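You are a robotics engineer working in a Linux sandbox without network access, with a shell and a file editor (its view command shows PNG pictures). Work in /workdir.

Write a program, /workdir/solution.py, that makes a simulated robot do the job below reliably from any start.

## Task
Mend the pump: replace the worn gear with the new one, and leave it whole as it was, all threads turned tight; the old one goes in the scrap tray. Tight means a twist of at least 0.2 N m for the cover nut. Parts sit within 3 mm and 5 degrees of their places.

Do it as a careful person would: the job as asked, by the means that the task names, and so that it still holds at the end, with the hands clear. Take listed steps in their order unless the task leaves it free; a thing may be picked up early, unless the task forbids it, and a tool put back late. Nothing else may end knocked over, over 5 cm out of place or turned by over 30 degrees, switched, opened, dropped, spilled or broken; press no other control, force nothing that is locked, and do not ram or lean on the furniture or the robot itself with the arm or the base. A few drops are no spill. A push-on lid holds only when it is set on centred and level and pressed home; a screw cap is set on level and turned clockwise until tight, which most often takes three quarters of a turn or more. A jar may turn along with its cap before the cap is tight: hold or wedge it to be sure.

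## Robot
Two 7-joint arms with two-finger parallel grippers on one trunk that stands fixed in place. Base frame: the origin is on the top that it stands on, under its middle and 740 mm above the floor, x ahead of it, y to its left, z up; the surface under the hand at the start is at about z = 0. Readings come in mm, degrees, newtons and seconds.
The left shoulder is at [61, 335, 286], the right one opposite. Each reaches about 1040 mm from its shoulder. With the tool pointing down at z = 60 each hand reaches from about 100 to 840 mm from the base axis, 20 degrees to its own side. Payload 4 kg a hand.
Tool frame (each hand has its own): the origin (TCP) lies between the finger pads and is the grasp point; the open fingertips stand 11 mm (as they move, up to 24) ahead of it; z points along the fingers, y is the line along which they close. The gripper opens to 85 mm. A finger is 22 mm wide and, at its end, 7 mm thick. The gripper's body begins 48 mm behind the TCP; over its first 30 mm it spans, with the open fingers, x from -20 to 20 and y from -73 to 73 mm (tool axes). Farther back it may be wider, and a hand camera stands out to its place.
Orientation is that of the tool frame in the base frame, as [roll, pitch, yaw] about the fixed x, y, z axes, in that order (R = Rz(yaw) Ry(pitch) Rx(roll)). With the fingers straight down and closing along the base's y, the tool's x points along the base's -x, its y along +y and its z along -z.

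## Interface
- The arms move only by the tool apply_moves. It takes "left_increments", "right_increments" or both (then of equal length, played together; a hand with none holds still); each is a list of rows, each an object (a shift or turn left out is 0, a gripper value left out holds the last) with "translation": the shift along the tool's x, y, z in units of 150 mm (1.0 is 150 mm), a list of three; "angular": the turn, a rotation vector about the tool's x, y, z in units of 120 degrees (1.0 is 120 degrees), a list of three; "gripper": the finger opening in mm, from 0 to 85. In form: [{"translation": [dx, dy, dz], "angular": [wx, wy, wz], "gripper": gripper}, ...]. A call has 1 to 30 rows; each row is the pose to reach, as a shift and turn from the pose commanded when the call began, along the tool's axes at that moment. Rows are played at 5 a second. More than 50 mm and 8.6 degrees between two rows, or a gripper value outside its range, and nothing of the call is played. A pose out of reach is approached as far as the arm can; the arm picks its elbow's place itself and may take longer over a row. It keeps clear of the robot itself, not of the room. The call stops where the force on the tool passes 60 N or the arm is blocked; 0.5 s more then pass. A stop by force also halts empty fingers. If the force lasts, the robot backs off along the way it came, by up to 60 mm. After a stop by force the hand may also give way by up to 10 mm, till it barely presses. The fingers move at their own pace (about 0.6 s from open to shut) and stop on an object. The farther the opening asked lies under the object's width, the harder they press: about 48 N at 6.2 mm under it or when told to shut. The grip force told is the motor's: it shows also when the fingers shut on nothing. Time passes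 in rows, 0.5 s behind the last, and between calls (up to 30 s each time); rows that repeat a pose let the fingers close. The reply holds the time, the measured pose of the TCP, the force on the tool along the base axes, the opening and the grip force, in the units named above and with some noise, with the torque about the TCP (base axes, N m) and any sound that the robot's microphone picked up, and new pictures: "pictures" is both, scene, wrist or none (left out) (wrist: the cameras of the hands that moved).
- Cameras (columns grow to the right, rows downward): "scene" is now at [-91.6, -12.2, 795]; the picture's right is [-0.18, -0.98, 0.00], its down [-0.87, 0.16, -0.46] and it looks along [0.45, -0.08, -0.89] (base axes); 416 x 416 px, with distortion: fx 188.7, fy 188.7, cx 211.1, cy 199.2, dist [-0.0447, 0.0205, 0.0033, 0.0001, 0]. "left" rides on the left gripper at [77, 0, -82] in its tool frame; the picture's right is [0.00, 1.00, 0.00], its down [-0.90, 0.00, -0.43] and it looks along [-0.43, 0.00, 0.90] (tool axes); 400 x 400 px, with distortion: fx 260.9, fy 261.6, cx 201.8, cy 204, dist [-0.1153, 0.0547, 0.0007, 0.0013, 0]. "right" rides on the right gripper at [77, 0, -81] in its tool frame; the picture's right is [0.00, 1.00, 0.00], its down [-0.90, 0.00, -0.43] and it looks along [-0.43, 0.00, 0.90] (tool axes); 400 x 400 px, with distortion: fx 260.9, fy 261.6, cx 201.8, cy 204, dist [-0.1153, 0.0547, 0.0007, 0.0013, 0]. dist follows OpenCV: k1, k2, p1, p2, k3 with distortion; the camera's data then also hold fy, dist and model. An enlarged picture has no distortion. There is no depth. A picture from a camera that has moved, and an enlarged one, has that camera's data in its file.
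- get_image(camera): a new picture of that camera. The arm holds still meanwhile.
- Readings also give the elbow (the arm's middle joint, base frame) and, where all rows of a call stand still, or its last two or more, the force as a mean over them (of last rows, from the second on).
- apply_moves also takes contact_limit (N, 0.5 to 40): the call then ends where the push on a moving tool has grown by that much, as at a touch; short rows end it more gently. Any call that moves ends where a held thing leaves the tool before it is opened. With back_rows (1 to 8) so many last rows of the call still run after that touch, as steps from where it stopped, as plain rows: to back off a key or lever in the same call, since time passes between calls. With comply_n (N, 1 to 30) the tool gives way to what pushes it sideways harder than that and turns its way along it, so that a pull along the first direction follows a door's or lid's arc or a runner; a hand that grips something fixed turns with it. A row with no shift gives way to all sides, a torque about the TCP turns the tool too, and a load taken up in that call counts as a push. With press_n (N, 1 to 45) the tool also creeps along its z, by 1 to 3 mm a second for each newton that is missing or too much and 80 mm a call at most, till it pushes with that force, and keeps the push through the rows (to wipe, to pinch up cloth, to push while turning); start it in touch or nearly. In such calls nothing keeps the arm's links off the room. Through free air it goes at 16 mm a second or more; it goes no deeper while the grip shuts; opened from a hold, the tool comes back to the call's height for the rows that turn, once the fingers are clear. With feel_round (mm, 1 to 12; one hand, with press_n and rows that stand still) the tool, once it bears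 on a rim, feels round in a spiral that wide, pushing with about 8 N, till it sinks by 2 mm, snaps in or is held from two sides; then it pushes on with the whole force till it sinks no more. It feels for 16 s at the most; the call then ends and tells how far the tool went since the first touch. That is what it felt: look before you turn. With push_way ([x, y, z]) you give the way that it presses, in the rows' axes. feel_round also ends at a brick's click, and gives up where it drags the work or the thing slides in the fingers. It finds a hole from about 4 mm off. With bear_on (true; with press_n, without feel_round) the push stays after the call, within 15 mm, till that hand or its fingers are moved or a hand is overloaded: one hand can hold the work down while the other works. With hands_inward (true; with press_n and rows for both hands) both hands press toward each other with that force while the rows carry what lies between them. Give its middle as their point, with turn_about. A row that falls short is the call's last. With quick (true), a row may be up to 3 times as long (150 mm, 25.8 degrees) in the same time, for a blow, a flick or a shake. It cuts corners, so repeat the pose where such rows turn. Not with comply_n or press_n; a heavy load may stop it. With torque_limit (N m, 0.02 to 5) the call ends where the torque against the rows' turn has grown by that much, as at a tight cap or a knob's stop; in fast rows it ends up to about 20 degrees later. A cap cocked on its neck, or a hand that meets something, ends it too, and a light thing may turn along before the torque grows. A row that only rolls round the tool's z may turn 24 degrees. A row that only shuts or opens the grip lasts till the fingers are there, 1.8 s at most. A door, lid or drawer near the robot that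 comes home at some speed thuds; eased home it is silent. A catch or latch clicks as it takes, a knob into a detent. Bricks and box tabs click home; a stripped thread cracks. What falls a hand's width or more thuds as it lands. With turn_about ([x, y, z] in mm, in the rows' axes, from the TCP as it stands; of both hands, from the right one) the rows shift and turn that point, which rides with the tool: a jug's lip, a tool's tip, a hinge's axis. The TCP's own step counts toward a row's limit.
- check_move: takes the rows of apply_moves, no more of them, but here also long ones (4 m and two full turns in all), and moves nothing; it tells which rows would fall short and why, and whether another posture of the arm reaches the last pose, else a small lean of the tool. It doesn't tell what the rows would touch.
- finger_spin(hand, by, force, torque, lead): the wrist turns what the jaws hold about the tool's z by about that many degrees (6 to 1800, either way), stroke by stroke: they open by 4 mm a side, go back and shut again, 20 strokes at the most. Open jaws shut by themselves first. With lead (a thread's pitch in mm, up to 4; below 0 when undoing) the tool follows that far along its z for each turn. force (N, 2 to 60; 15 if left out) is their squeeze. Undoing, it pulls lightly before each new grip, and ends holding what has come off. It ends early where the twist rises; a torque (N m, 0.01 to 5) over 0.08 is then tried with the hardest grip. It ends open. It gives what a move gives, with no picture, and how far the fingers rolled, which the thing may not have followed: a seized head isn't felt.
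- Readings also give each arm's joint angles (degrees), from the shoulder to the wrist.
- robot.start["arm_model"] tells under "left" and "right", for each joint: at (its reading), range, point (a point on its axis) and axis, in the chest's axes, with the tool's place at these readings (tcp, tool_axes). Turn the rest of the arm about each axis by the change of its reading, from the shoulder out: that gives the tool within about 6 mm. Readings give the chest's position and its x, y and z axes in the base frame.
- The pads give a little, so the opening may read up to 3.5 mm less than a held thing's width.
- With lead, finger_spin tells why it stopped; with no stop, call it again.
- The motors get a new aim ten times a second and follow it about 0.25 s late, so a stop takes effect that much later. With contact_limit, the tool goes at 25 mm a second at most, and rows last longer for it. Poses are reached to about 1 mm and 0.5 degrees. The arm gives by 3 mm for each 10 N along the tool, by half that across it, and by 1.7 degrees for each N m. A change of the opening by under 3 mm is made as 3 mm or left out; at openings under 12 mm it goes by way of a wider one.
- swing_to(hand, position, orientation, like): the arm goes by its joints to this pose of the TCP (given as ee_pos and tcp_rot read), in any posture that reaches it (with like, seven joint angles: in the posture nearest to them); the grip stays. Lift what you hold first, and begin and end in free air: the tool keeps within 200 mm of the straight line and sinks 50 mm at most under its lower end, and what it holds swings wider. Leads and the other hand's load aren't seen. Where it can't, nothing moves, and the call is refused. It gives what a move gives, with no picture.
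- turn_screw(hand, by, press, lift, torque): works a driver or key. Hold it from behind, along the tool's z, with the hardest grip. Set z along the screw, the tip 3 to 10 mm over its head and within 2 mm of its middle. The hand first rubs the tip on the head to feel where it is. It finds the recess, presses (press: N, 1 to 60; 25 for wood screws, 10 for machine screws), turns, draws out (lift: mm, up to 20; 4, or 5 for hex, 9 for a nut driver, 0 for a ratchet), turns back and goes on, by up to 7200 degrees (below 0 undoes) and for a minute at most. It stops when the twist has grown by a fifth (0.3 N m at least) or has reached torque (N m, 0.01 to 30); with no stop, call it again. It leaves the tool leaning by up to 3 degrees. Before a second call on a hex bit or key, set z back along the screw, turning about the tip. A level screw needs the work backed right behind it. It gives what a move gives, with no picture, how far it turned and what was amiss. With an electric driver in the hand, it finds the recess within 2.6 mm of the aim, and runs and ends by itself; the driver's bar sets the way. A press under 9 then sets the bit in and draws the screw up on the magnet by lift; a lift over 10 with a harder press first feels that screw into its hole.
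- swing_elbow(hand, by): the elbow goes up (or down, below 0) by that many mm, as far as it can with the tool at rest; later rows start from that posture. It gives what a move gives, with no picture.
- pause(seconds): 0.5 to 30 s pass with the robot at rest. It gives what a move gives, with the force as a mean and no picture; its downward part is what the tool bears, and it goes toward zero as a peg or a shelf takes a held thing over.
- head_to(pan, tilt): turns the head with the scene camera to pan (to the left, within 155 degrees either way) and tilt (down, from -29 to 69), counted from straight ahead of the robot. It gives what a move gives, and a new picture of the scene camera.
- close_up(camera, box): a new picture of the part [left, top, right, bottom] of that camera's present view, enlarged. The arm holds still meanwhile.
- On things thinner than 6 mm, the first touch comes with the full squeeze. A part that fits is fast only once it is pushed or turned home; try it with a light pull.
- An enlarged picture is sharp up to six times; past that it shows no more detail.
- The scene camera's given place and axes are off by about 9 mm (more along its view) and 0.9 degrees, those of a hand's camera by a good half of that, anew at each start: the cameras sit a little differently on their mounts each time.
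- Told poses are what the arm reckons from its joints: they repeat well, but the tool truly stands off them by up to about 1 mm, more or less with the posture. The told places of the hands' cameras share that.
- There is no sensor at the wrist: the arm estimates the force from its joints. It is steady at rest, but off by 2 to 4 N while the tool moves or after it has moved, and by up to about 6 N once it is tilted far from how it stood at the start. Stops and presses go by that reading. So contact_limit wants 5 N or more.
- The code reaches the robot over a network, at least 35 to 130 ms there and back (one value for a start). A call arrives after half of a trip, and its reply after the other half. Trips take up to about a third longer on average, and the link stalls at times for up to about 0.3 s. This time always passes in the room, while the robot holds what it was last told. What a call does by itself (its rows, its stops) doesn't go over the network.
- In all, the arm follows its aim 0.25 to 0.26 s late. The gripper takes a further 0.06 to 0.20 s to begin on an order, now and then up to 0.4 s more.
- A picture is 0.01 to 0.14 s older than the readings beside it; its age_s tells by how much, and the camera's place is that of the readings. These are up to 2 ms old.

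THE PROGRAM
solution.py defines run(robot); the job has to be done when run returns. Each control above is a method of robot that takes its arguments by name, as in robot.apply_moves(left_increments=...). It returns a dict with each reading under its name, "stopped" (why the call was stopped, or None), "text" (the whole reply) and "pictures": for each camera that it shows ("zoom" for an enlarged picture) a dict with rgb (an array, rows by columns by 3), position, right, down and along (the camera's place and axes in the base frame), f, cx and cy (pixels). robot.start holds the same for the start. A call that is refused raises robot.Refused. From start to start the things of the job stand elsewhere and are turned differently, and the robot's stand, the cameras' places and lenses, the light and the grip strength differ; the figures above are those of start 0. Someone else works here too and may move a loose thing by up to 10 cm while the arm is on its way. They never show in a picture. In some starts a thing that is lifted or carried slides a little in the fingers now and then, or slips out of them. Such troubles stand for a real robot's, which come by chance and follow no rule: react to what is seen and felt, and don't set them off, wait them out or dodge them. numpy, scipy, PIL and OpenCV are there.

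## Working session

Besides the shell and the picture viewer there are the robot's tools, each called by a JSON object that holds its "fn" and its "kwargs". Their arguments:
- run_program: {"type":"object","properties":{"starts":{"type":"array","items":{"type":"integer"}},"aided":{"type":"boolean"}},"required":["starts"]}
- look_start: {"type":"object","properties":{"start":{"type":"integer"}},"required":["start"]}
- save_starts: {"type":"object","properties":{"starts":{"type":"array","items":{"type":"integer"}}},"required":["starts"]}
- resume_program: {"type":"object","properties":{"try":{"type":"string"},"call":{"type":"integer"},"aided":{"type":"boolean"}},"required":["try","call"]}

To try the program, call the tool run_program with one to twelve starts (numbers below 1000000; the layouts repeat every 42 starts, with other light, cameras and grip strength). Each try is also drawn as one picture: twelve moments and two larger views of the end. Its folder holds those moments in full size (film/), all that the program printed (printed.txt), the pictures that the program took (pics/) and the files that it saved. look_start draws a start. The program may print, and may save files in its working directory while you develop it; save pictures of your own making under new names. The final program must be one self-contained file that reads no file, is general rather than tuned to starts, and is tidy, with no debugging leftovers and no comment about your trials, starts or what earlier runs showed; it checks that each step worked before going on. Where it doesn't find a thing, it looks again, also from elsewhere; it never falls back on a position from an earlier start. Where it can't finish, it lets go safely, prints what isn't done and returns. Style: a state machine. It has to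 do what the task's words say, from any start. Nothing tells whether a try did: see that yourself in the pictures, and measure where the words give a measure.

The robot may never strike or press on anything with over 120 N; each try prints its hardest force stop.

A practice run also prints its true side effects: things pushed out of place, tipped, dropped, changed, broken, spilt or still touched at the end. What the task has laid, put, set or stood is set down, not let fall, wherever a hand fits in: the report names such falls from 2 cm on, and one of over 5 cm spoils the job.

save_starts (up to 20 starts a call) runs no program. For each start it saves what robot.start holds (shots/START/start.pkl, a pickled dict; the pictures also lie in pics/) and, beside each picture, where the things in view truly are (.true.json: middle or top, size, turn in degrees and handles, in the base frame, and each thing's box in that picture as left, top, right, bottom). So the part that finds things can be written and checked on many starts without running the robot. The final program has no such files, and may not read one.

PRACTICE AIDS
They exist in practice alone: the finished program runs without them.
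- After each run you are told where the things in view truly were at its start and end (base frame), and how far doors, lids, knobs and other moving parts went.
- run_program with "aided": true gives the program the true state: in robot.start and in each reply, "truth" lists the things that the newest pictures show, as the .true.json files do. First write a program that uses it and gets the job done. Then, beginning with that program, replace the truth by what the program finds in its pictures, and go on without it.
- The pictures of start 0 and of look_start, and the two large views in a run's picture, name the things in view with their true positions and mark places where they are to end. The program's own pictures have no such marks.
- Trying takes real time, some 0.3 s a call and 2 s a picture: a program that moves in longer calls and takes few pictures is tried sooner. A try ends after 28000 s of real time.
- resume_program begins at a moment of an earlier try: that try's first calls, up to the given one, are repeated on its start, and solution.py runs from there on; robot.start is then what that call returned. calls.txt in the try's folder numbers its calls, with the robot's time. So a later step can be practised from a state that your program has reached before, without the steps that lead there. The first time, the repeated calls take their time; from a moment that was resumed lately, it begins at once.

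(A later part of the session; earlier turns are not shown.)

```bash
cd /workdir && sed -n 561,1080p solution.py
```

```text
SIGHT_SPREAD = (0.5, 0.5, 0.75, 0.15, 0.15, 0.15)   # how far the pump's pose from one view may be off
MOUNT_SPREAD = (4.0, 4.0, 8.0, 0.3, 0.3, 0.3)       # how far a hand's camera may sit off its told place


def scarlet(view):
    """For each pixel, how much it has the tray's colour, from 0 to 1."""
    return ramp(view.red, 0.3, 0.48) * (1 - ramp(view.ochre, 0.11, 0.2))


def rust(view):
    """For each pixel, how much it has the worn gear's colour."""
    return ramp(view.ochre, 0.08, 0.16) * ramp(view.red - 0.42 * view.ochre, 0.03, 0.1)


def brass(view):
    """For each pixel, how much it has the colour of the nuts and the new gear."""
    return (ramp(view.ochre, 0.08, 0.19) * ramp(view.red, -0.12, -0.04)
            * (1 - ramp(view.red - 0.45 * view.ochre, 0.06, 0.16)))


def blobs(view, tint, z, least, most, known=()):
    """Patches of a tint whose areas in mm2 fit, as (point at height z, mask), largest first."""
    mask = (tint(view) > 0.5).astype(np.uint8)
    pixels = np.argwhere(mask)[:, ::-1]
    mask[pixels[:, 1], pixels[:, 0]] = view.sees(view.on_level(pixels, z), known)
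    count, labels, stats, middles = cv2.connectedComponentsWithStats(
        cv2.morphologyEx(mask, cv2.MORPH_CLOSE, np.ones((3, 3), np.uint8)))
    found = []
    for label in range(1, count):
        point = view.on_level(middles[label], z)
        area = stats[label, cv2.CC_STAT_AREA] / view.pixels_per_mm(point) ** 2
        if least < area < most and stats[label, cv2.CC_STAT_AREA] >= 6 and norm(point) < 1100:
            found.append((point, labels == label))
    return sorted(found, key=lambda blob: -blob[1].sum())


def grid(half_x, half_y, step):
    """Points of the level z = 0 round the origin."""
    xs, ys = (np.arange(-(half // step), half // step + 1) * step for half in (half_x, half_y))
    return np.array([[x, y, 0.0] for x in xs for y in ys])


def sweep(shape, view, poses, reach, step, others=(), keep=3, known=()):
    """Shifts the shape about each pose; the best placings as (score, pose), best first."""
    field = view.edge_field(max(0.6, 0.45 * step * view.pixels_per_mm(spot(poses[0]))), known)
    offsets, scored = grid(reach, reach, step), []
    for pose in poses:
        points, tangents = shape.seen_edges(pose, view.eye, others)
        if len(points) < 12:
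            continue
        few = np.linspace(0, len(points) - 1, min(len(points), 90)).astype(int)
        points = place(pose, points[few])
        x, y = view.crossings(points, tangents[few] @ pose[:3, :3].T)[1].T
        found = sample(field, view.project(points + offsets[:, None]))
        scores = (found * np.c_[x * x - y * y, 2 * x * y]).sum(2).mean(1)
        scored += [(scores[k], shift(*offsets[k]) @ pose) for k in np.argsort(-scores)[:2]]
    best = []
    for score, pose in sorted(scored, key=lambda item: -item[0]):
        if len(best) < keep and all(norm(spot(pose) - spot(other)) > 2.5 * step
                                    or norm(turn_of(inverse(pose) @ other)) > 15 for _, other in best):
            best.append((score, pose))
    return best


def fit_pose(shape, views, pose, spread, reaches, others=()):
    """Refines a pose by shifts and turns in its own frame; gives it with the share of edges found."""
    def pose_for(numbers, view):
        sway = numbers[6:] if view is views[0] else -numbers[6:]
        return shift(*sway) @ pose @ nudge(numbers)

    spread = [*spread, *SWAY] if len(views) > 1 else spread
    numbers, share = fit_edges(shape, views, pose_for, np.zeros(len(spread)), spread, reaches, others)
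    return pose @ nudge(numbers), share


def merit_of(fit):
    return fit[1]


def on_table(shift_by, turn_by):
    """The spread for a thing that stands level at a known height."""
    return [shift_by, shift_by, 1e-3, 1e-3, 1e-3, turn_by]


def find_standing(shape, view, near, yaws, reach, step, others=()):
    """The best fit of a thing that stands on the level of a point, within reach of that point."""
    poses = [shift(*near) @ turn(z=yaw) for yaw in yaws]
    fits = [fit_pose(shape, [view], pose, on_table(3 * step, 10), step * np.array([2, 1.5, 1, 0.6, 0.4]), others)
            for _, pose in sweep(shape, view, poses, reach, step, others)]
    return max(fits, key=merit_of, default=(None, 0.0))


def find_afloat(shape, view, pose):
    """The pose at which a standing thing seems to be to a camera whose place is not yet known."""
    along = (view.eye - spot(pose)) / norm(view.eye - spot(pose))
    poses = [shift(*(along * closer)) @ pose @ turn(z=yaw) for closer in range(-30, 31, 10) for yaw in (-4, 0, 4)]
    fits = [fit_pose(shape, [view], seed, [8, 8, 15, 1.5, 1.5, 3], (6, *COARSE_REACHES))
            for _, seed in sweep(shape, view, poses, 45, 3, keep=4)]
    return max(fits, key=merit_of, default=(None, 0.0))


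def find_leaflet(view):
    """The pose of the stand with the leaflet, which the arms must keep off; or None."""
    found = []
    for middle in grid(300, 400, 200) + [500, 0, 0]:
        facing = bearing(middle - view.eye) - 90
        poses = [flat_pose(*middle[:2], facing + yaw) for yaw in range(-80, 81, 5)]
        found += sweep(LEAFLET, view, poses, 100, 12, keep=1)
    score, pose = max(found, key=lambda item: item[0], default=(0.0, None))
    return fit_pose(LEAFLET, [view], pose, on_table(30, 10), (20, 12, 8))[0] if score > 0.2 else None


def find_pump(view, known):
    """The closed pump, known by its two brass nuts and then by its edges; or None."""
    nuts = [point for point, _ in blobs(view, brass, NUT_SEAT + 20, 250, 1500, known)]
    fits = []
    for a, b in itertools.permutations(nuts, 2):
        if abs(norm(b - a) - (STUDS[1] - STUDS[0])) < 14:
            yaws = bearing(b - a) + np.array([-4, 0, 4])
            fits.append(find_standing(CLOSED_PUMP, view, (a + b) / 2 * [1, 1, 0], yaws, 12, 3))
    pose, share = max(fits, key=merit_of, default=(None, 0.0))
    return pose if share > 0.5 else None


def coloured(kind, views, pose, others):
    """Whether the thing's colour shows just inside its edges, from 0 to 1."""
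    if kind.tint is None:
        return 1.0
    middle, tints = kind.body.corners_at(np.eye(4)).mean(0), []
    for view in views:
        points, _ = kind.shape.seen_edges(pose, view.eye, [*view.hand, *others])
        pixels = view.project(place(pose, middle + 0.88 * (points - middle)))
        tints.append(sample(kind.tint(view), pixels[view.lens.shows(pixels)]))
    tints = np.concatenate(tints)
    return float(ramp(tints.mean(), 0.15, 0.6)) if len(tints) else 0.0


def mounting(views, poses):
    """A camera's error (six numbers) and a standing thing's x, y and yaw, from its poses in several views."""
    def misses(numbers):
        offs = [inverse(flat_pose(*numbers[6:])) @ view.told @ nudge(numbers[:6]) @ view.into_camera @ pose
                for view, pose in zip(views, poses)]
        return np.r_[np.ravel([np.r_[spot(off), turn_of(off)] / SIGHT_SPREAD for off in offs]),
                     numbers[:6] / MOUNT_SPREAD]

    return least_squares(misses, np.r_[np.zeros(6), poses[0][:2, 3], yaw_of(poses[0])]).x


def crossing_of(views, pixels):
    """The point nearest to the rays through these pixels."""
    sides = [np.eye(3) - np.outer(way, way) for way in map(View.ray, views, pixels)]
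    return np.linalg.lstsq(sum(sides), sum(side @ view.eye for side, view in zip(sides, views)), rcond=None)[0]


def middle_of(mask):
    moments = cv2.moments(mask, True)
    return np.array([moments["m10"], moments["m01"]]) / moments["m00"]


def overlap(view, mask, solids):
    """How well the solids' silhouette matches a mask, from 0 to 1."""
    drawn = view.silhouette(solids)
    return np.count_nonzero(drawn & mask) / max(np.count_nonzero(drawn | mask), 1)


def left_out(kind, views, pose):
    """How much of the thing's colour shows just outside its silhouette, as a share of that."""
    if kind.tint is None:
        return 0.0
    shares = []
    for view in views:
        drawn = view.silhouette(kind.body.solids_at(pose))
        off = cv2.distanceTransform(1 - drawn, cv2.DIST_L2, 3) / view.pixels_per_mm(spot(pose))
        shares.append(kind.tint(view)[(off > 1.5) & (off < 8)].sum() / max(drawn.sum(), 1))
    return float(np.mean(shares))


def lying_poses(kind, views, masks):
    """Poses of a round thing whose silhouettes match the masks: one for each way to rest, and some more."""
    masks = [cv2.morphologyEx(mask.astype(np.uint8), cv2.MORPH_CLOSE, cv2.getStructuringElement(
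        cv2.MORPH_ELLIPSE, (31, 31))) for mask in masks]
    target = crossing_of(views, [middle_of(mask) for mask in masks])
    middle = kind.body.corners_at(np.eye(4)).mean(0)

    def best_for(tilt):
        scored = []
        for yaw in np.linspace(0, 360, 1 + int(29 * np.sin(np.radians(tilt))), endpoint=False):
            pose = shift(*target) @ turn(z=yaw) @ turn(y=tilt) @ shift(*-middle)
            drawn = [view.silhouette(kind.body.solids_at(pose)) for view in views]
            if all(mask.any() for mask in drawn):
                pose = shift(*(target - crossing_of(views, map(middle_of, drawn)))) @ pose
                solids = kind.body.solids_at(pose)
                scored.append((sum(overlap(*pair, solids) for pair in zip(views, masks)), pose))
        return max(scored, key=lambda item: item[0], default=(0.0, shift(*target)))

    leaning = sorted(map(best_for, range(10, 180, 15)), key=lambda item: -item[0])
    return [pose for _, pose in [*map(best_for, kind.rests), *leaning[:3]]]


def shaken(kind, pose):
    """Poses a little higher or lower than this one, and leaning a little otherwise."""
    middle = kind.body.corners_at(pose).mean(0)
    return [shift(*middle) @ shift(z=rise) @ turn(x, y) @ shift(*-middle) @ pose
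            for rise in (-4, 4) for x, y in ((12, 0), (-12, 0), (0, 12), (0, -12))]


def standing_on(level, kind, pose):
    """The pose moved up or down till the thing's lowest corner is on the level."""
    return shift(z=level - kind.body.corners_at(pose)[:, 2].min()) @ pose


def settled(kind, pose):
    """A thing that seems to be a little in or over the table is on it."""
    resting = standing_on(0, kind, pose)
    return resting if abs(resting[2, 3] - pose[2, 3]) < 3 else pose


def resting_poses(kind, view, point, levels, attitudes, keep):
    """For each level and attitude, the poses near a point that match a view's edges best."""
    found = []
    for level, attitude in itertools.product(levels, attitudes):
        upright = abs(attitude[2, 2]) > 0.999
        pose = standing_on(level, kind, attitude)
        poses = [flat_pose(*point[:2], yaw) @ pose for yaw in (range(0, 180, 4) if upright else range(0, 360, 8))]
        found += sweep(kind.shape, view, poses, *((45, 3) if upright else (60, 4)), keep=keep)
    return [pose for _, pose in found]


def outlines(kind, view, known):
    """Points of the table at which a flat thing's edges seem to be, whichever side is up."""
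    middle = view.on_level(view.lens.size * [0.5, 0.4], 0)
    reach = min(0.7 * view.lens.size[0] / view.pixels_per_mm(middle), 300)
    poses = [flat_pose(*middle[:2], yaw) @ standing_on(0, kind, turn(x=roll))
             for yaw in range(0, 180, 6) for roll in (0, 180)]
    points = []
    for score, pose in sweep(kind.shape, view, poses, reach, max(4.0, reach / 45), keep=20, known=known):
        point = kind.body.corners_at(pose).mean(0)
        if (score > 0.19 and all(norm(point - other) > kind.radius for other in points)
                and not any(solid.holds(point[None] * [1, 1, 0], 2.0)[0] for solid in known)):
            points.append(point)
    return points[:2]


def clutter(view):
    """For each pixel, how far the picture round it is from plain table; plain under 1."""
    grey = cv2.GaussianBlur(view.light, (0, 0), 0.8)
    steps = cv2.morphologyEx(grey, cv2.MORPH_GRADIENT, np.ones((5, 5), np.uint8))
    return np.maximum.reduce([steps / 0.16, (np.abs(view.ochre) + np.abs(view.red)) / 0.2, -view.light / 0.9])


def strangers(views, middle, radius, known):
    """Points of the air round a thing at which all views show something that is not known."""
    points = np.concatenate([grid(110, 110, 5) + [*middle[:2], z] for z in (10, 25, 40)])
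    points = points[np.linalg.norm((points - middle)[:, :2], axis=1) > radius + 3]
    for view in views:
        filled = cv2.morphologyEx(clutter(view), cv2.MORPH_CLOSE, np.ones((15, 15), np.uint8))
        pixels = view.project(points)
        points = points[view.sees(view.on_level(pixels, 0), known) & (sample(filled, pixels) > 1)]
    return points


# ---------------------------------------------------------------------------
# The robot
# ---------------------------------------------------------------------------

FINGERS_DOWN = turn(x=180)
UPPER_ARM, FOREARM = 421.0, 314.0
WRIST_SPAN = (252.0, 722.0)
MOST_TWIST, MOST_WRIST_BEND = 160.0, 110.0
ROW_STEP, ROW_TURN, ROW_ROLL, MOST_ROWS = 36.0, 7.5, 23.5, 30
TRAVEL_HEIGHTS = (0.0, 160.0, 220.0, 300.0, 390.0)


class Setback(Exception):
    """A step did not come out as it should."""


class Link:
    """Passes calls to the robot and keeps its newest readings."""

    def __init__(self, robot):
        self.robot, self.start, self.readings = robot, robot.start, dict(robot.start)

    def call(self, name, **arguments):
        try:
            reply = getattr(self.robot, name)(**arguments)
        except self.robot.Refused as refusal:
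            raise Setback(f"{name} was refused: {refusal}") from refusal
        self.readings.update(reply)
        return reply


def between(start, goal, share):
    pose = start @ turn(*(share * turn_of(inverse(start) @ goal)))
    pose[:3, 3] += share * (spot(goal) - spot(start))
    return pose


def rows_between(start, goal, step=ROW_STEP):
    return max(norm(spot(goal) - spot(start)) / step, norm(turn_of(inverse(start) @ goal)) / ROW_TURN)


def line(start, goal, step=ROW_STEP):
    count = int(np.ceil(rows_between(start, goal, step) - 1e-6))
    return [between(start, goal, (k + 1) / count) for k in range(count)]


def raised(pose, height):
    return shift(z=max(0.0, height - pose[2, 3])) @ pose


def lean_of(pose):
    return 180.0 - tilt_of(pose)


def strain_of(pose):
    """The cost of the hand's lean."""
    return lean_of(pose) + 3 * max(0.0, lean_of(pose) - 48)


class Arm:
    """One arm: where it can go, how it gets there, and what it holds."""

    def __init__(self, link, side):
        self.link, self.side = link, side
        self.outward = 1.0 if side == "left" else -1.0
        first, second = link.start["arm_model"][side]["point"][:2]
        self.shoulder = np.add([*first[:2], second[2]], link.start["chest position"])
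        self.aim = self.pose
        self.held, self.hold, self.held_width = None, np.eye(4), 0.0

    def reading(self, name):
        return self.link.readings[f"{self.side}_{name}"]

    @property
    def pose(self):
        pose = shift(*self.reading("ee_pos"))
        pose[:3, :3] = Rotation.from_euler("xyz", self.reading("tcp_rot"), degrees=True).as_matrix()
        return pose

    @property
    def gap(self):
        return float(self.reading("finger_gap"))

    def polar(self, pose):
        """The wrist's radius and azimuth, the TCP's height, the hand's twist and its two leans."""
        out = place(pose, [0, 0, -WRIST_BEHIND_TOOL]) - self.shoulder
        seen_along = turn(z=-bearing(out)) @ pose
        lean = turn_onto(-UP, seen_along[:3, 2])
        twist = yaw_of(inverse(lean) @ seen_along)
        return np.array([norm(out[:2]), bearing(out), pose[2, 3], twist, *turn_of(lean)[:2]])

    def from_polar(self, radius, azimuth, height, twist, lean_x=0.0, lean_y=0.0):
        pose = (shift(*self.shoulder) @ turn(z=azimuth) @ shift(radius) @ turn(lean_x, lean_y)
                @ turn(z=twist) @ FINGERS_DOWN @ shift(z=WRIST_BEHIND_TOOL))
        pose[2, 3] = height
        return pose

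    def twist(self):
        """The present twist, counted the way that the last joint is wound."""
        wound = -self.outward * self.reading("joint angles")[6]
        return wound + wrap(self.polar(self.aim)[3] - wound)

    def is_wound_up(self):
        """Whether the first joint faces away from the wrist, which soon brings it to its end."""
        return abs(wrap(self.reading("joint angles")[0] + self.outward * self.polar(self.aim)[1])) > 100

    def unwind(self):
        """Changes to the plain posture, with the elbow up, for the hand's present pose."""
        _, azimuth, _, twist, _, _ = self.polar(self.aim)
        self.link.call("swing_to", hand=self.side, position=self.reading("ee_pos"), orientation=self.reading("tcp_rot"),
                       like=[-self.outward * azimuth, 20, 0, 80, 0, 80, -self.outward * twist])
        self.aim = self.pose
        self.mind_load(None)

    def in_reach(self, pose):
        out = place(pose, [0, 0, -WRIST_BEHIND_TOOL]) - self.shoulder
        span = norm(out)
        if not WRIST_SPAN[0] < span < WRIST_SPAN[1]:
            return False
        droop = np.degrees(np.arccos((span ** 2 + FOREARM ** 2 - UPPER_ARM ** 2) / (2 * span * FOREARM)))
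        forearm = (turn(z=bearing(out)) @ turn(y=angle_between(out, UP) + droop))[:3, 2]
        return angle_between(forearm, pose[:3, 2]) < MOST_WRIST_BEND and abs(self.polar(pose)[3]) < MOST_TWIST

    def effort(self, pose):
        """A measure of how long the way to a pose is and how awkward the pose."""
        radius, _, _, twist, _, _ = self.polar(pose)
        stretch = max(0.0, 290 - radius, radius - 660)
        return (0.1 * norm(spot(pose) - spot(self.aim)) + 0.2 * abs(twist - self.twist())
                + 0.5 * max(0.0, abs(twist) - 110) + 0.3 * stretch + strain_of(pose))

    def is_clear(self, pose, gap, obstacles, margin, load=()):
        solids = [solid.moved(pose) for solid in [*hand_shape(round(gap)).solids, *load]]
        return all(solid.low[2] > margin and all(solid.clears(other, margin) for other in obstacles)
                   for solid in solids)

    def arc(self, start, goal):
        """Poses from start to goal that go round the shoulder."""
        first, last = self.polar(start), self.polar(goal)
        first[3] = self.twist()

        def poses(count):
            return [self.from_polar(*values) for values in np.linspace(first, last, count + 1)]

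        rough = poses(8)
        return poses(int(np.ceil(8 * max(map(rows_between, rough, rough[1:])) + 1e-6)))[1:]

    def route(self, goal, gap, obstacles):
        """The lowest clear way to the goal, or None."""
        load = self.held.kind.body.solids_at(self.hold) if self.held else ()
        gap = self.gap if self.held else max(gap, self.gap)
        for height in TRAVEL_HEIGHTS:
            start, end = raised(self.aim, height), raised(goal, height)
            poses = self.arc(start, end) + line(end, goal)
            if all(self.is_clear(pose, gap, obstacles, 8.0, load) for pose in poses[::-1]):
                return line(self.aim, start) + poses
        return None

    def rows(self, poses, gap=None):
        rows, last = [], np.zeros(3)
        for pose in poses:
            step = inverse(self.aim) @ pose
            short = turn_of(step)
            long = short * (1 - 360 / max(norm(short), 1e-9))
            last = min((short, long), key=lambda way: norm(way - last))
            rows.append({"translation": (spot(step) / 150).tolist(), "angular": (last / 120).tolist()})
            if gap is not None:
                rows[-1]["gripper"] = float(gap)
        return {f"{self.side}_increments": rows}

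    def can_follow(self, poses):
        few = poses[::-int(np.ceil(len(poses) / MOST_ROWS))][::-1]
        return f"{self.side} hand would fall short" not in self.link.call("check_move", **self.rows(few))

    def play(self, poses, gap=None, **limits):
        """Plays poses as rows; tells why they were cut short, or None."""
        for first in range(0, len(poses), MOST_ROWS):
            some = poses[first:first + MOST_ROWS]
            reply = self.link.call("apply_moves", **self.rows(some, gap), **limits)
            why = reply["stopped"] or ("out of reach" if "out of reach" in reply["text"] else None)
            self.aim = self.pose if why or "press_n" in limits else some[-1]
            self.mind_load(why)
            if why:
                return why
        return None

    def mind_load(self, why):
        part = self.held
        if part:
            part.pose = self.pose @ self.hold
            if self.gap < self.held_width - 5 or "left the tool" in (why or ""):
                self.held, part.sure = None, False
                raise Setback(f"the {part.kind.name} left the fingers")

    def travel(self, poses, gap=None):
        """Moves through free air."""
        why = self.play(poses or [self.aim], gap)
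        if why:
            raise Setback(f"the {self.side} arm fell short: {why}")
        far_off = norm(spot(self.pose) - spot(self.aim)) > 3
        self.aim = between(self.aim, self.pose, 1.0 if far_off else 0.3)

    def slide(self, goal, gap=None):
        self.travel(line(self.aim, goal), gap)

    def feel_to(self, goal, force):
        """Goes straight toward the goal till it touches; tells how far it stayed short."""
        start = self.aim
        way = spot(goal) - spot(start)
        why = self.play(line(start, goal, 6.0), contact_limit=force)
        share = (spot(self.pose) - spot(start)) @ way / max(way @ way, 1e-6)
        if why and "row's line" in why:
            self.aim = between(start, goal, share)
        return (1 - share) * norm(way)

    def rolled(self, angle, rise=0.0):
        """Poses that turn the hand about its own axis, anticlockwise from above, while it rises."""
        count = max(1, int(np.ceil(abs(angle) / ROW_ROLL)))
        return [self.aim @ shift(z=-rise * k / count) @ turn(z=-angle * k / count) for k in range(1, count + 1)]

    def set_gap(self, gap):
        self.play([self.aim], gap)

    def grip(self, width):
        self.set_gap(0)
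        if not width - 4.5 < self.gap < width + 3:
            raise Setback(f"the fingers shut at {self.gap:.0f} mm, not at {width:.0f} mm")

    def take_hold(self, part, width):
        self.grip(width)
        self.held, self.hold, self.held_width = part, inverse(self.pose) @ part.pose, width

    def let_go(self, gap):
        self.held = None
        self.set_gap(gap)


class Camera:
    """The scene camera, or the one on an arm's hand."""

    def __init__(self, link, arm=None):
        self.link, self.arm = link, arm
        self.name = arm.side if arm else "scene"
        self.mount = inverse(arm.pose) @ told_pose(link.start["pictures"][arm.side]) if arm else None
        self.correction, self.calibrated, self.colours = np.eye(4), False, []

    def view_of(self, picture):
        told, fingers = told_pose(picture), []
        if self.arm:
            told[:3, 3] = place(self.arm.pose, spot(self.mount))
            fingers = hand_shape(round(self.arm.gap)).solids_at(self.arm.pose)[:FINGER_SOLIDS]
        return View(picture, told, self.correction, 3.0 if self.arm else 25.0, np.median(self.colours, 0), fingers)

    def shoot(self):
        picture = self.link.call("get_image", camera=self.name)["pictures"][self.name]
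        self.colours.append(table_colour_in(picture["rgb"]))
        return self.view_of(picture)

    def close_up(self, view, point, radius):
        """An enlarged picture round a point of the present view."""
```

```bash
cd /workdir && sed -n 1081,1620p solution.py
```

```text
        size = view.lens.size.min()
        half = int(np.clip(radius * view.pixels_per_mm(point), size / 12, size / 2))
        left, top = np.clip(view.project(point) - half, 0, size - 2 * half).astype(int).tolist()
        reply = self.link.call("close_up", camera=self.name, box=[left, top, left + 2 * half, top + 2 * half])
        return self.view_of(reply["pictures"]["zoom"])


# ---------------------------------------------------------------------------
# The loose things and the ways to grasp them
# ---------------------------------------------------------------------------

@dataclass(frozen=True)
class Grip:
    """A place to hold a thing: its height in the thing's frame, its width, the opening to come with."""
    height: float
    width: float
    opening: float
    aside: float = 0.0                  # how far off the thing's axis it lies
    spin: float = 0.0                   # how far the fingers' line is turned from the thing's y
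    cost: float = 0.0                   # how much less it is liked than the others


@dataclass(frozen=True)
class Kind:
    """What is known of a sort of thing."""
    name: str
    shape: Shape
    body: Shape                         # a simpler solid, for silhouettes and clearances
    tint: Optional[Callable]            # its colour, if it has a telling one
    radius: float                       # of a ball that holds it
    symmetry: float                     # it looks the same after a turn by this angle
    straight: Optional[Grip] = None     # from above its top; the height is the TCP's
    waists: tuple = ()                  # grips that may come from any side; the first is at its widest
    seats: tuple = ()                   # the poses at which it may sit on the pump
    rests: tuple = (0,)                 # the tilts at which it may be let go on the table
    room: tuple = (45, 45)              # half the table that it wants when set aside
    slack: float = 0.6                  # how far its edges may lie from those of its shape

    @property
    def is_round(self):
        return self.symmetry < 180


def gear_kind(name, tint):
    return Kind(name, GEAR, TOOTHLESS_GEAR, tint, 26, TOOTH_ANGLE, Grip(51, 12, 30),
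                (Grip(18.7, 35, 58), Grip(38, 12, 30, cost=150)), rests=(0, 43, 90, 123, 180),
                seats=tuple(shift(x, 0, GEAR_SEAT) for x in POCKETS), room=(50, 50))


NEW_GEAR, WORN_GEAR = gear_kind("new gear", brass), gear_kind("worn gear", rust)
DRIVE_GEAR = gear_kind("drive gear", None)
COVER_NUT = Kind("cover nut", NUT, NUT, brass, 20, 15, Grip(30, 26.5, 44),
                 (Grip(21.7, 26.5, 50), Grip(4, 14.6, 40)), rests=(0, 71, 90, 180),
                 seats=tuple(shift(x, 0, z) for x in STUDS for z in (NUT_SEAT, THREAD_START)))
PUMP_COVER = Kind("cover", COVER, COVER, None, 66, 180, Grip(32.5, 28, 50),
                  (Grip(4.5, 52, 74, aside=30), Grip(17, 28, 50), Grip(17, 58, 80, spin=90)),
                  seats=(shift(z=HOUSING_TOP),), rests=(0, 60, 72, 180), room=(76, 52), slack=0.95)
SCRAP_TRAY = Kind("scrap tray", TRAY, TRAY, scarlet, 88, 180, slack=2.2)


class Part:
    """A loose thing: where it was last known to be, and whether that is still to be trusted."""

    def __init__(self, kind):
        self.kind, self.pose, self.sure = kind, None, False
        self.strangers, self.failed_grasps = np.zeros((0, 3)), []

    def seen_at(self, pose):
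        """Takes, of the poses that look like this one, the one turned least from the last."""
        spin = 0.0 if self.pose is None else yaw_of(inverse(self.pose) @ pose)
        self.pose, self.sure = pose @ turn(z=wrap(spin, self.kind.symmetry) - spin), True

    @property
    def middle(self):
        return self.kind.body.corners_at(self.pose).mean(0)

    def risk(self, move):
        """The added cost of a grasp that comes near unknown things, or that has failed before."""
        points = np.concatenate([place(inverse(move.touch @ shift(z=-back)), self.strangers) for back in (0, 20, 40)])
        near = sum(solid.holds(points, 5.0).sum() for solid in hand_shape(round(move.gap)).solids)
        failures = sum(rows_between(move.touch, tool, 3.0) < 3 for tool in self.failed_grasps)
        return min(400.0, 8.0 * near) + 120.0 * failures


@dataclass
class Move:
    """The hand goes through the air to hover, and from there straight to touch."""
    cost: float
    arm: Arm
    hover: np.ndarray
    touch: np.ndarray
    gap: float
    grip: Optional[Grip] = None


HOVER, MOST_LEAN = 80.0, 61.0
PITCHES = (0, *(sign * pitch for pitch in range(12, 61, 8) for sign in (1, -1)))


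def grasp(arm, tool, grip, cost=0.0):
    return Move(cost + grip.cost + arm.effort(tool), arm, tool @ shift(z=-HOVER), tool, grip.opening, grip)


def straight_grasps(arm, part, heading=None):
    """Grasps along the thing's axis; with a heading, the nearer to it or its opposite the better."""
    kind = part.kind
    if tilt_of(part.pose) > 50:
        return []
    first = TOOTH_ANGLE / 2 if kind.symmetry == TOOTH_ANGLE else 0.0
    tools = [part.pose @ shift(z=kind.straight.height) @ turn(z=spin) @ FINGERS_DOWN
             for spin in np.arange(first, 360, kind.symmetry)]
    return [grasp(arm, tool, kind.straight, 0 if heading is None else 3 * abs(wrap(yaw_of(tool) - heading, 180)))
            for tool in tools]


def tool_for_tilt(hold, tilt):
    """The tool's turn, as upright as can be, that gives a held thing this tilt."""
    axis = (FINGERS_DOWN @ hold)[:3, 2]
    wanted = (turn(z=bearing(axis)) @ turn(y=tilt))[:3, 2]
    return turn_onto(axis, wanted) @ FINGERS_DOWN


def rests_in_reach(kind, hold, width):
    """The tilts at which a held thing can be set down with the hand off the table, as (tilt, tool)."""
    for tilt in kind.rests:
        tool = standing_on(0, kind, tool_for_tilt(hold, tilt) @ hold) @ inverse(hold)
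        if lean_of(tool) <= MOST_LEAN and hand_shape(round(width)).corners_at(tool)[:, 2].min() > 1.5:
            yield tilt, tool


def pinches(part, grip):
    """Upright frames of the tool at the places of a grip where the fingers' line is nearly level."""
    spins = grip.spin + np.array([0, 180])
    if part.kind.is_round:
        spins = np.arange(0, 180, 18) + bearing(part.pose[2, :3]) * (10 < tilt_of(part.pose) < 170)
    for spin, sign in itertools.product(spins, (1, -1)):
        frame = part.pose @ turn(z=spin) @ shift(grip.aside, 0, grip.height)
        closing = sign * frame[:3, 1]
        if abs(closing[2]) < 0.35:
            level = turn(z=bearing(closing) + 90) @ FINGERS_DOWN
            yield shift(*spot(frame)) @ turn_onto(level[:3, 1], closing) @ level


def waist_grasps(arm, part, to_right=True):
    """Grasps across the thing from any side; the more upright it can then be set, the better."""
    kind, body, middle, moves = part.kind, part.kind.body.solids_at(part.pose), part.middle, []
    for grip in kind.waists:
        hand, pads = hand_shape(round(grip.width)), hand_shape(round(grip.width) + 4).solids[:2]
        for pinch, pitch, depth, aside in itertools.product(pinches(part, grip), PITCHES, (10, 6, 2), (0, 7, -7)):
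            tool = pinch @ turn(y=pitch) @ shift(aside, 0, depth - fingertips(grip.width))
            if (hand.corners_at(tool)[:, 2].min() < 1.5 or not arm.in_reach(tool)
                    or place(inverse(tool), middle)[2] < 0
                    or not all(pad.moved(tool).clears(solid, 1.5) for pad in pads for solid in body)):
                continue
            rest = next(rests_in_reach(kind, inverse(tool) @ part.pose, grip.width), None)
            if rest:
                righting = 2 * rest[0] + strain_of(rest[1]) if to_right else 0
                moves.append(grasp(arm, tool, grip, righting + 4 * (10 - depth) + 2 * abs(aside)))
    return moves


# ---------------------------------------------------------------------------
# The bench: what is known of it, and the skills of looking, taking and putting
# ---------------------------------------------------------------------------

REST_HEIGHT, ELBOW_ROOM, SIDE_ROOM, TRUNK_ROOM = 400.0, 260.0, 85.0, 160.0
SEARCH_RANGE = 620.0                            # how far from its last place a thing is sought
POOR_FIT, GOOD_FIT, SURE_FIT = 0.45, 0.6, 0.7   # shares of a shape's edges that are found
TOUCH, PUSH = 7.0, 12.0                         # forces in N at which a feeling move ends
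OVER_PUMP, LOW_LEVEL = 104.0, 15.0              # heights: to carry a thing over the pump; of one on the table


def distance_to_segment(point, a, b):
    point, a, b = point[:2], a[:2], b[:2]
    return norm(a + (b - a) * np.clip((point - a) @ (b - a) / ((b - a) @ (b - a)), 0, 1) - point)


class Bench:
    """The robot and the things before it."""

    def __init__(self, robot):
        self.link = Link(robot)
        self.arms = [Arm(self.link, "left"), Arm(self.link, "right")]
        self.scene = Camera(self.link)
        self.cameras = {arm: Camera(self.link, arm) for arm in self.arms}
        self.worker, self.pump = self.arms[1], None
        self.leaflet, self.leaflet_doubt = None, 30.0
        self.nuts = [Part(COVER_NUT), Part(COVER_NUT)]
        self.cover, self.tray = Part(PUMP_COVER), Part(SCRAP_TRAY)
        self.new_gear, self.worn_gear, self.drive_gear = Part(NEW_GEAR), Part(WORN_GEAR), Part(DRIVE_GEAR)
        self.parts = [*self.nuts, self.cover, self.tray, self.new_gear, self.worn_gear, self.drive_gear]
        self.posts = [Solid.prism(circle(48, *arm.shoulder[:2], 8), 0, 340) for arm in self.arms]
        self.posts.append(Solid.prism(circle(45, corners=8), 0, 400))
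        self.free_ys = [point[1] for arm in self.arms for point in (arm.shoulder, spot(arm.pose))]

    # What stands where

    def other(self, arm):
        return self.arms[1 - self.arms.index(arm)]

    def holder(self, part):
        return next((arm for arm in self.arms if arm.held is part), None)

    def part_solids(self, *without):
        return [solid for part in self.parts if part.pose is not None and part not in without
                for solid in part.kind.body.solids_at(part.pose)]

    def pictures(self):
        """The printed part of the leaflet, which has the colours of the real things."""
        return [] if self.leaflet is None else [LEAFLET_PICTURES.moved(self.leaflet)]

    def solids(self, *without):
        pump = [] if self.pump is None else PUMP.solids_at(self.pump)
        return pump + self.posts + self.pictures() + self.part_solids(*without)

    def obstacles(self, *without):
        """All that the hands keep off. Far beside where they or any thing have been, there may be a wall."""
        right, left = min(self.free_ys) - SIDE_ROOM, max(self.free_ys) + SIDE_ROOM
        fixed = [Solid.prism(rectangle(-2000, 2000, *ys), 0, 2000) for ys in ((-2000, right), (left, 2000))]
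        if self.leaflet is not None:
            fixed += LEAFLET.solids_at(self.leaflet) + LEAFLET.solids_at(self.leaflet @ shift(y=-self.leaflet_doubt))
        return self.solids(*without, *(arm.held for arm in self.arms)) + fixed

    # Moving

    def rise(self, arm, height):
        top = raised(arm.aim, height)
        if top[2, 3] > arm.aim[2, 3]:
            arm.play(line(arm.aim, top))

    def rest(self, arm, room=lambda pose: 0.0, least=-1.0):
        """Puts the hand high before its shoulder, or farther out if that gives more room than the least."""
        obstacles = self.obstacles()
        poses = [arm.from_polar(radius, arm.outward * azimuth, REST_HEIGHT, 0)
                 for azimuth in range(-10, 91, 10) for radius in (300, 380, 460)]
        goal = max((pose for pose in poses if arm.is_clear(pose, 85, obstacles, 8.0)), key=room, default=poses[0])
        if room(goal) > least and rows_between(arm.aim, goal) > 0.5:
            high = raised(arm.aim, REST_HEIGHT)
            arm.travel(arm.route(goal, arm.gap, obstacles) or line(arm.aim, high) + arm.arc(high, goal))

    def rest_both(self):
        """Clears the scene camera's view; the hand that is farther across goes first."""
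        for arm in sorted(self.arms, key=lambda arm: arm.outward * arm.aim[1, 3]):
            with contextlib.suppress(Setback):
                self.rest(arm)

    def unwind(self, arm):
        """Gets an arm out of a wound-up posture, high above the bench; tells whether it did."""
        if not arm.is_wound_up():
            return False
        self.rise(arm, REST_HEIGHT - 50)
        arm.unwind()
        return not arm.is_wound_up()

    def make_room(self, arm, target):
        """Takes the other hand out of this arm's way to a pose."""
        other, ends = self.other(arm), [spot(target), place(target, [0, 0, -WRIST_BEHIND_TOOL])]

        def room(pose):
            return min(ELBOW_ROOM, *(distance_to_segment(spot(pose), arm.shoulder, end) for end in ends))

        self.rest(other, room, room(other.aim) + 30 if other.aim[2, 3] > REST_HEIGHT - 30 else -1.0)

    def begin(self, moves, *touched):
        """Goes to the hover pose of the cheapest move that can be made, and gives it; or None."""
        around, beside, refusals = self.obstacles(), self.obstacles(*touched), 0
        for move in sorted(moves, key=lambda move: move.cost):
            arm, last_leg = move.arm, line(move.hover, move.touch, 12.0)
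            if not (arm.in_reach(move.hover) and arm.in_reach(move.touch)
                    and all(arm.is_clear(pose, move.gap, beside, 1.0) for pose in last_leg[::-1])
                    and arm.is_clear(move.hover, move.gap, around, 8.0)):
                continue
            route = arm.route(move.hover, move.gap, around)
            if route is None:
                continue
            self.make_room(arm, move.touch)
            if arm.can_follow(route + [move.hover, move.touch]):
                arm.travel(route, None if arm.held else move.gap)
                return move
            if self.unwind(arm):
                return self.begin(moves, *touched)
            refusals += 1
            if refusals > 30:
                break
        return None

    def back_off(self, arm):
        """Draws the open hand back along its fingers, or up if a leaning hand has no room for that."""
        back = arm.aim @ shift(z=-HOVER)
        free = lean_of(back) < 10 or (arm.is_clear(back, arm.gap, self.obstacles(), 8.0) and arm.can_follow([back]))
        arm.slide(back if free else shift(z=HOVER) @ arm.aim)

    # Looking

    def look_moves(self, arm, point, radius, distance, unlike=(), twists=range(-150, 151, 30)):
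        """Poses from which the hand's camera has a ball round the point in view."""
        mount, room = self.cameras[arm].mount, float(np.clip(0.66 - radius / distance, 0.05, 0.42))
        azimuth, hiding = bearing(point - arm.shoulder), self.posts + self.pictures()
        hiding += [] if self.pump is None or self.over_pump(point) else PUMP.solids_at(self.pump)
        rays = [(0, -room), (room, -0.8 * room), (-room, -0.8 * room)]
        if radius < 50 and not arm.held:
            rays.append((0, 0))
        moves = []
        for twist, lean, (x, y) in itertools.product(twists, (0, 15, -15, 30, -30, -45), rays):
            facing = turn(z=azimuth) @ turn(y=lean) @ turn(z=twist) @ FINGERS_DOWN
            ray = (facing @ mount)[:3, :3] @ [x, y, 1] / norm([x, y, 1])
            eye, slant = point - distance * ray, angle_between(-ray, UP)
            if (slant < 55 and all(angle_between(ray, point - view.eye) > 30 for view in unlike)
                    and not any(solid.hides(point[None], eye, skin=-8.0)[0] for solid in hiding)):
                tool = shift(*(eye - place(facing, spot(mount)))) @ facing
                cost = arm.effort(tool) + 0.6 * slant + 60 * (arm is not self.worker)
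                moves.append(Move(cost, arm, tool, tool, 85))
        return moves

    def look_at(self, point, radius, unlike=(), arms=None):
        """Brings a hand's camera over a point; gives the camera and its view."""
        arms = arms or [arm for arm in self.arms if not self.other(arm).held]
        for distance in (170 + 1.1 * radius, 260 + 1.1 * radius):
            move = self.begin([move for arm in arms for move in self.look_moves(arm, point, radius, distance, unlike)])
            if move:
                camera = self.cameras[move.arm]
                if self.pump is not None and not camera.calibrated:
                    self.calibrate(move.arm)
                    return self.look_at(point, radius, unlike, [move.arm])
                return camera, camera.shoot()
        raise Setback("no hand can look at the place")

    def over_pump(self, point):
        if self.pump is None:
            return False
        x, y, _ = place(inverse(self.pump), point)
        return PLATE[0, 0] - 12 < x < PLATE[2, 0] + 12 and PLATE[0, 1] - 12 < y < PLATE[2, 1] + 12

    def views_round_pump(self, arm):
        camera, middle, views = self.cameras[arm], place(self.pump, [0, -10, 25]), []
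        sense = -1 if arm.twist() > 0 else 1
        for twist, distance in ((-120, 270), (0, 230), (120, 270)):
            twists = sense * twist + np.array([0, -25, 25])
            if self.begin(self.look_moves(arm, middle, 105, distance, views[-1:], twists)
                          + self.look_moves(arm, middle, 105, distance + 70, views[-1:], twists)):
                views.append(camera.close_up(camera.shoot(), middle, 135))
        return views

    def calibrate(self, arm):
        """Finds how the hand's camera sits on its mount; the worker's also fixes the pump's pose and its front."""
        camera, shape = self.cameras[arm], Shape(1).add(PUMP, np.eye(4))
        for part in filter(self.is_seated, self.parts):
            shape.add(part.kind.shape, inverse(self.pump) @ part.pose)
        camera.calibrated = True
        views = self.views_round_pump(arm)
        fits = max(([find_afloat(shape, view, self.pump @ turn(z=spin)) for view in views]
                    for spin in ((0, 180) if arm is self.worker else (0,))), key=lambda fits: sum(map(merit_of, fits)))
        good = [(view, pose) for view, (pose, share) in zip(views, fits) if share > SURE_FIT]
        if len(good) < 2:
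            raise Setback("the pump is not to be seen well from two sides")
        numbers = mounting(*zip(*good))
        camera.correction = nudge(numbers[:6])
        if arm is self.worker:
            self.move_pump(flat_pose(*numbers[6:]))

    def move_pump(self, pose):
        """Takes a better pose for the pump, and for the parts that sit on it."""
        for part in self.parts:
            if self.is_seated(part):
                part.pose = pose @ inverse(self.pump) @ part.pose
        self.pump = pose

    def is_seated(self, part):
        return (part.sure and not self.holder(part) and self.over_pump(part.middle)
                and part.pose[2, 3] > 20 and tilt_of(part.pose) < 5)

    def refit_pump(self, view):
        pose, share = fit_pose(PUMP, [view], self.pump, on_table(2, 1), FINE_REACHES, self.part_solids())
        if share > GOOD_FIT:
            self.move_pump(pose)

    def refit_leaflet(self, views):
        pose, share = fit_pose(LEAFLET, views, self.leaflet, on_table(15, 3), (30, 20, 12, 8, 5, 3))
        if share > GOOD_FIT:
            self.leaflet, self.leaflet_doubt = pose, 5.0

    def best_fit(self, part, views, seeds, spread, reaches):
        """The best pose refined from the seeds, with its merit from 0 to 1."""
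        kind, others = part.kind, self.solids(part)
        spins = (0, 12, -12) if kind.symmetry == TOOTH_ANGLE else (0,)
        reaches = np.maximum(reaches, kind.slack)
        fits = [fit_pose(kind.shape, views, seed @ turn(z=spin), spread, reaches, others)
                for seed in seeds for spin in spins]
        return max(((pose, share * coloured(kind, views, pose, others)) for pose, share in fits
                    if self.has_room(kind, pose)), key=merit_of, default=(None, 0.0))

    def has_room(self, kind, pose, play=3.5):
        """Whether a thing could be at a pose without sticking in the table or the pump."""
        for seat in kind.seats:
            corners = kind.body.corners_at(inverse(self.pump @ seat) @ pose)
            if norm(corners.mean(0)[:2]) < 15 and corners[:, 2].min() > -play:
                return True
        pump = PUMP.solids_at(self.pump)
        return all(solid.low[2] > -play and all(solid.clears(other, -play) for other in pump)
                   for solid in kind.body.solids_at(pose))

    def check(self, arm, part):
        """Looks whether a thing is where it is thought to be, and corrects its pose."""
        camera = self.cameras[arm]
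        view = camera.shoot()
        if self.over_pump(part.middle):
            self.refit_pump(view)
        view = camera.close_up(view, part.middle, 1.35 * part.kind.radius)
        seed, spread = part.pose, [3, 3, 0.5, 1, 1, 6]
        if tilt_of(seed) < 1.5:
            seed, spread = flat_pose(*seed[:2, 3], yaw_of(seed), seed[2, 3]), on_table(3, 6)
        pose, merit = self.best_fit(part, [view], [seed], spread, COARSE_REACHES[1:])
        part.sure = merit > GOOD_FIT
        if part.sure:
            part.pose = settled(part.kind, pose)
        return part.sure

    def check_hold(self, arm):
        """Measures how the held thing sits in the fingers."""
        camera, part = self.cameras[arm], arm.held
        view = camera.shoot()
        self.refit_pump(view)
        view = camera.close_up(view, part.middle, part.kind.radius + 12)
        pose, merit = self.best_fit(part, [view], [part.pose], [1.5, 1.5, 1, 2, 2, 4], FINE_REACHES)
        if merit < SURE_FIT:
            slid = [arm.pose @ shift(x, 0, z) @ turn(y=pitch) @ arm.hold
                    for x, z, pitch in itertools.product((-4, 0, 4), (0, 5, 10), (-8, 0, 8))]
            pose, merit = max((pose, merit), self.best_fit(part, [view], slid, [3, 3, 3, 5, 5, 6], FINE_REACHES),
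                              key=merit_of)
        if merit < POOR_FIT:
            raise Setback(f"the {part.kind.name} is not seen well in the fingers")
        part.pose, arm.hold = pose, inverse(arm.pose) @ pose

    # Finding

    def scene_views(self):
        """Enlarged pictures of the bench, with the head turned this way and that."""
        for pan in (0, 50, -50):
            self.link.call("head_to", pan=pan, tilt=62)
            view = self.scene.shoot()
            for point in ([230, 190, 0], [230, -190, 0], [620, -190, 0], [620, 190, 0], [200, -520, 0], [200, 520, 0]):
                point = np.array(point, float)
                if view.lens.shows(view.project(point)):
                    self.rest_both()
                    yield self.scene.close_up(view, point, 300)

    def hand_views(self, points, radius):
        """Pictures from above of those points that a hand can look at."""
        for point in points:
            level = HOUSING_TOP if self.over_pump(point) else LOW_LEVEL
            with contextlib.suppress(Setback):
                yield self.look_at(np.array([*point[:2], level]), radius)[1]

    def search_views(self, likely=()):
        """Views in which to seek a thing: of its likely places, then of the whole bench by every camera."""
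        yield from self.hand_views(likely, 70)
        yield from itertools.islice(self.scene_views(), 6)
        yield from self.hand_views([] if self.pump is None else [spot(self.pump)], 170)
        yield from self.hand_views([arm.shoulder * [1, share, 0] + [ahead, 0, 0] for arm in self.arms
                                    for ahead, share in ((110, 0.55), (200, 1.0), (420, 0.5))], 170)
        yield from self.scene_views()

    def sightings(self, part, view):
        """Points at which the thing seems to be in a view."""
        if part.kind.tint:
            return [point for point, _ in self.blobs_of(part, view)]
        known = self.solids(part, *(other for other in self.parts if not other.sure and other is not self.tray))
        points = outlines(part.kind, view, known + ([] if self.leaflet is None else LEAFLET.solids_at(self.leaflet)))
        on_pump = place(self.pump, [0, 0, HOUSING_TOP + 10])
        return points + [on_pump] * bool(view.sees(on_pump[None], [])[0])

    def blobs_of(self, part, view):
        least, most = (1500, 40000) if part.kind is SCRAP_TRAY else (130, 3200)
        known = [solid for other in (*self.nuts, self.new_gear) if other is not part and other.sure
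                 for solid in other.kind.body.solids_at(other.pose)]
        if part.pose is None and self.pump is not None:
            known += PUMP.solids_at(self.pump) + COVER.solids_at(self.cover.pose)
        found = blobs(view, part.kind.tint, LOW_LEVEL, least, most, known + self.pictures())
        return [(self.likeliest_point(view, point), mask) for point, mask in found]

    def likeliest_point(self, view, point):
        """The point of the same ray at the pump's height if that is over the pump, else the point itself."""
        high = view.on_level(view.project(point), HOUSING_TOP)
        return high if self.over_pump(high) else point

    def measure(self, part, point):
        """Finds a thing's pose near a point from two sides; tells whether it is there."""
        kind, wide_views, views = part.kind, [], []
        self.free_ys += [point[1] - kind.radius, point[1] + kind.radius]
        for _ in range(2):
            camera, view = self.look_at(point, kind.radius + 25, views)
            if kind.tint:
                point = min(self.sightings(part, view), default=None,
                            key=lambda seen: norm(view.project(seen) - view.project(point)))
                if point is None:
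                    return False
            wide_views.append(view)
            views.append(camera.close_up(view, point, 1.4 * kind.radius + 10))
        pose, merit = self.pose_in(part, views, point)
        if merit > GOOD_FIT:
            part.seen_at(settled(kind, pose))
            if self.leaflet is not None and LEAFLET.solids_at(self.leaflet)[0].holds(part.middle[None], 60)[0]:
                self.refit_leaflet(wide_views)
            part.strangers = strangers(wide_views, part.middle, kind.radius, self.solids())
        return merit > GOOD_FIT

    def seeds(self, part, views, point):
        """Lists of poses from which to fit a thing that is seen near a point, the likeliest first."""
        kind = part.kind
        for poses in ([self.pump @ seat for seat in kind.seats], [] if part.pose is None else [part.pose]):
            yield [pose for pose in poses if norm((spot(pose) - point)[:2]) < 60]
        if kind.is_round:
            found = [self.blobs_of(part, view) for view in views]
            if all(found):
                masks = [min(some, key=lambda blob: norm(blob[0] - point))[1] for some in found]
                poses = lying_poses(kind, views, masks)
                yield poses
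                yield [shift(*(depth * view.ray(view.project(point)))) @ pose
                       for pose in poses for view in views for depth in (-9, 9)]
        elif kind is PUMP_COVER:
            levels = (0, HOUSING_TOP, STUD_TOP - 6) if self.over_pump(point) else (0,)
            yield resting_poses(kind, views[0], point, levels, [turn(), turn(x=180)], 3)
            leanings = [turn(x=roll) for roll in range(22, 180, 22)] + [turn(y=pitch) for pitch in (15, 30, 150, 165)]
            yield resting_poses(kind, views[0], point, levels[:2], leanings, 1)
        else:
            yield resting_poses(kind, views[0], point, (0,), [turn()], 3)

    def pose_in(self, part, views, point):
        """The pose of a thing that may lie any way, from two views of it, with its merit."""
        best, spread = (None, 0.0), on_table(5, 5) if part is self.tray else [4, 4, 3, 6, 6, 10]
        for seeds in self.seeds(part, views, point):
            best = max(best, self.best_fit(part, views, seeds, spread, COARSE_REACHES), key=merit_of)
            if merit_of(best) > SURE_FIT:
                break
        for _ in range(2):
            if POOR_FIT < merit_of(best) < SURE_FIT:
                best = max(best, self.best_fit(part, views, shaken(part.kind, best[0]), spread, COARSE_REACHES[1:]),
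                           key=merit_of)
        if part.kind.waists and merit_of(best) > POOR_FIT and tilt_of(best[0]) > 6:
            best = self.right_way_round(part, views, best)
```

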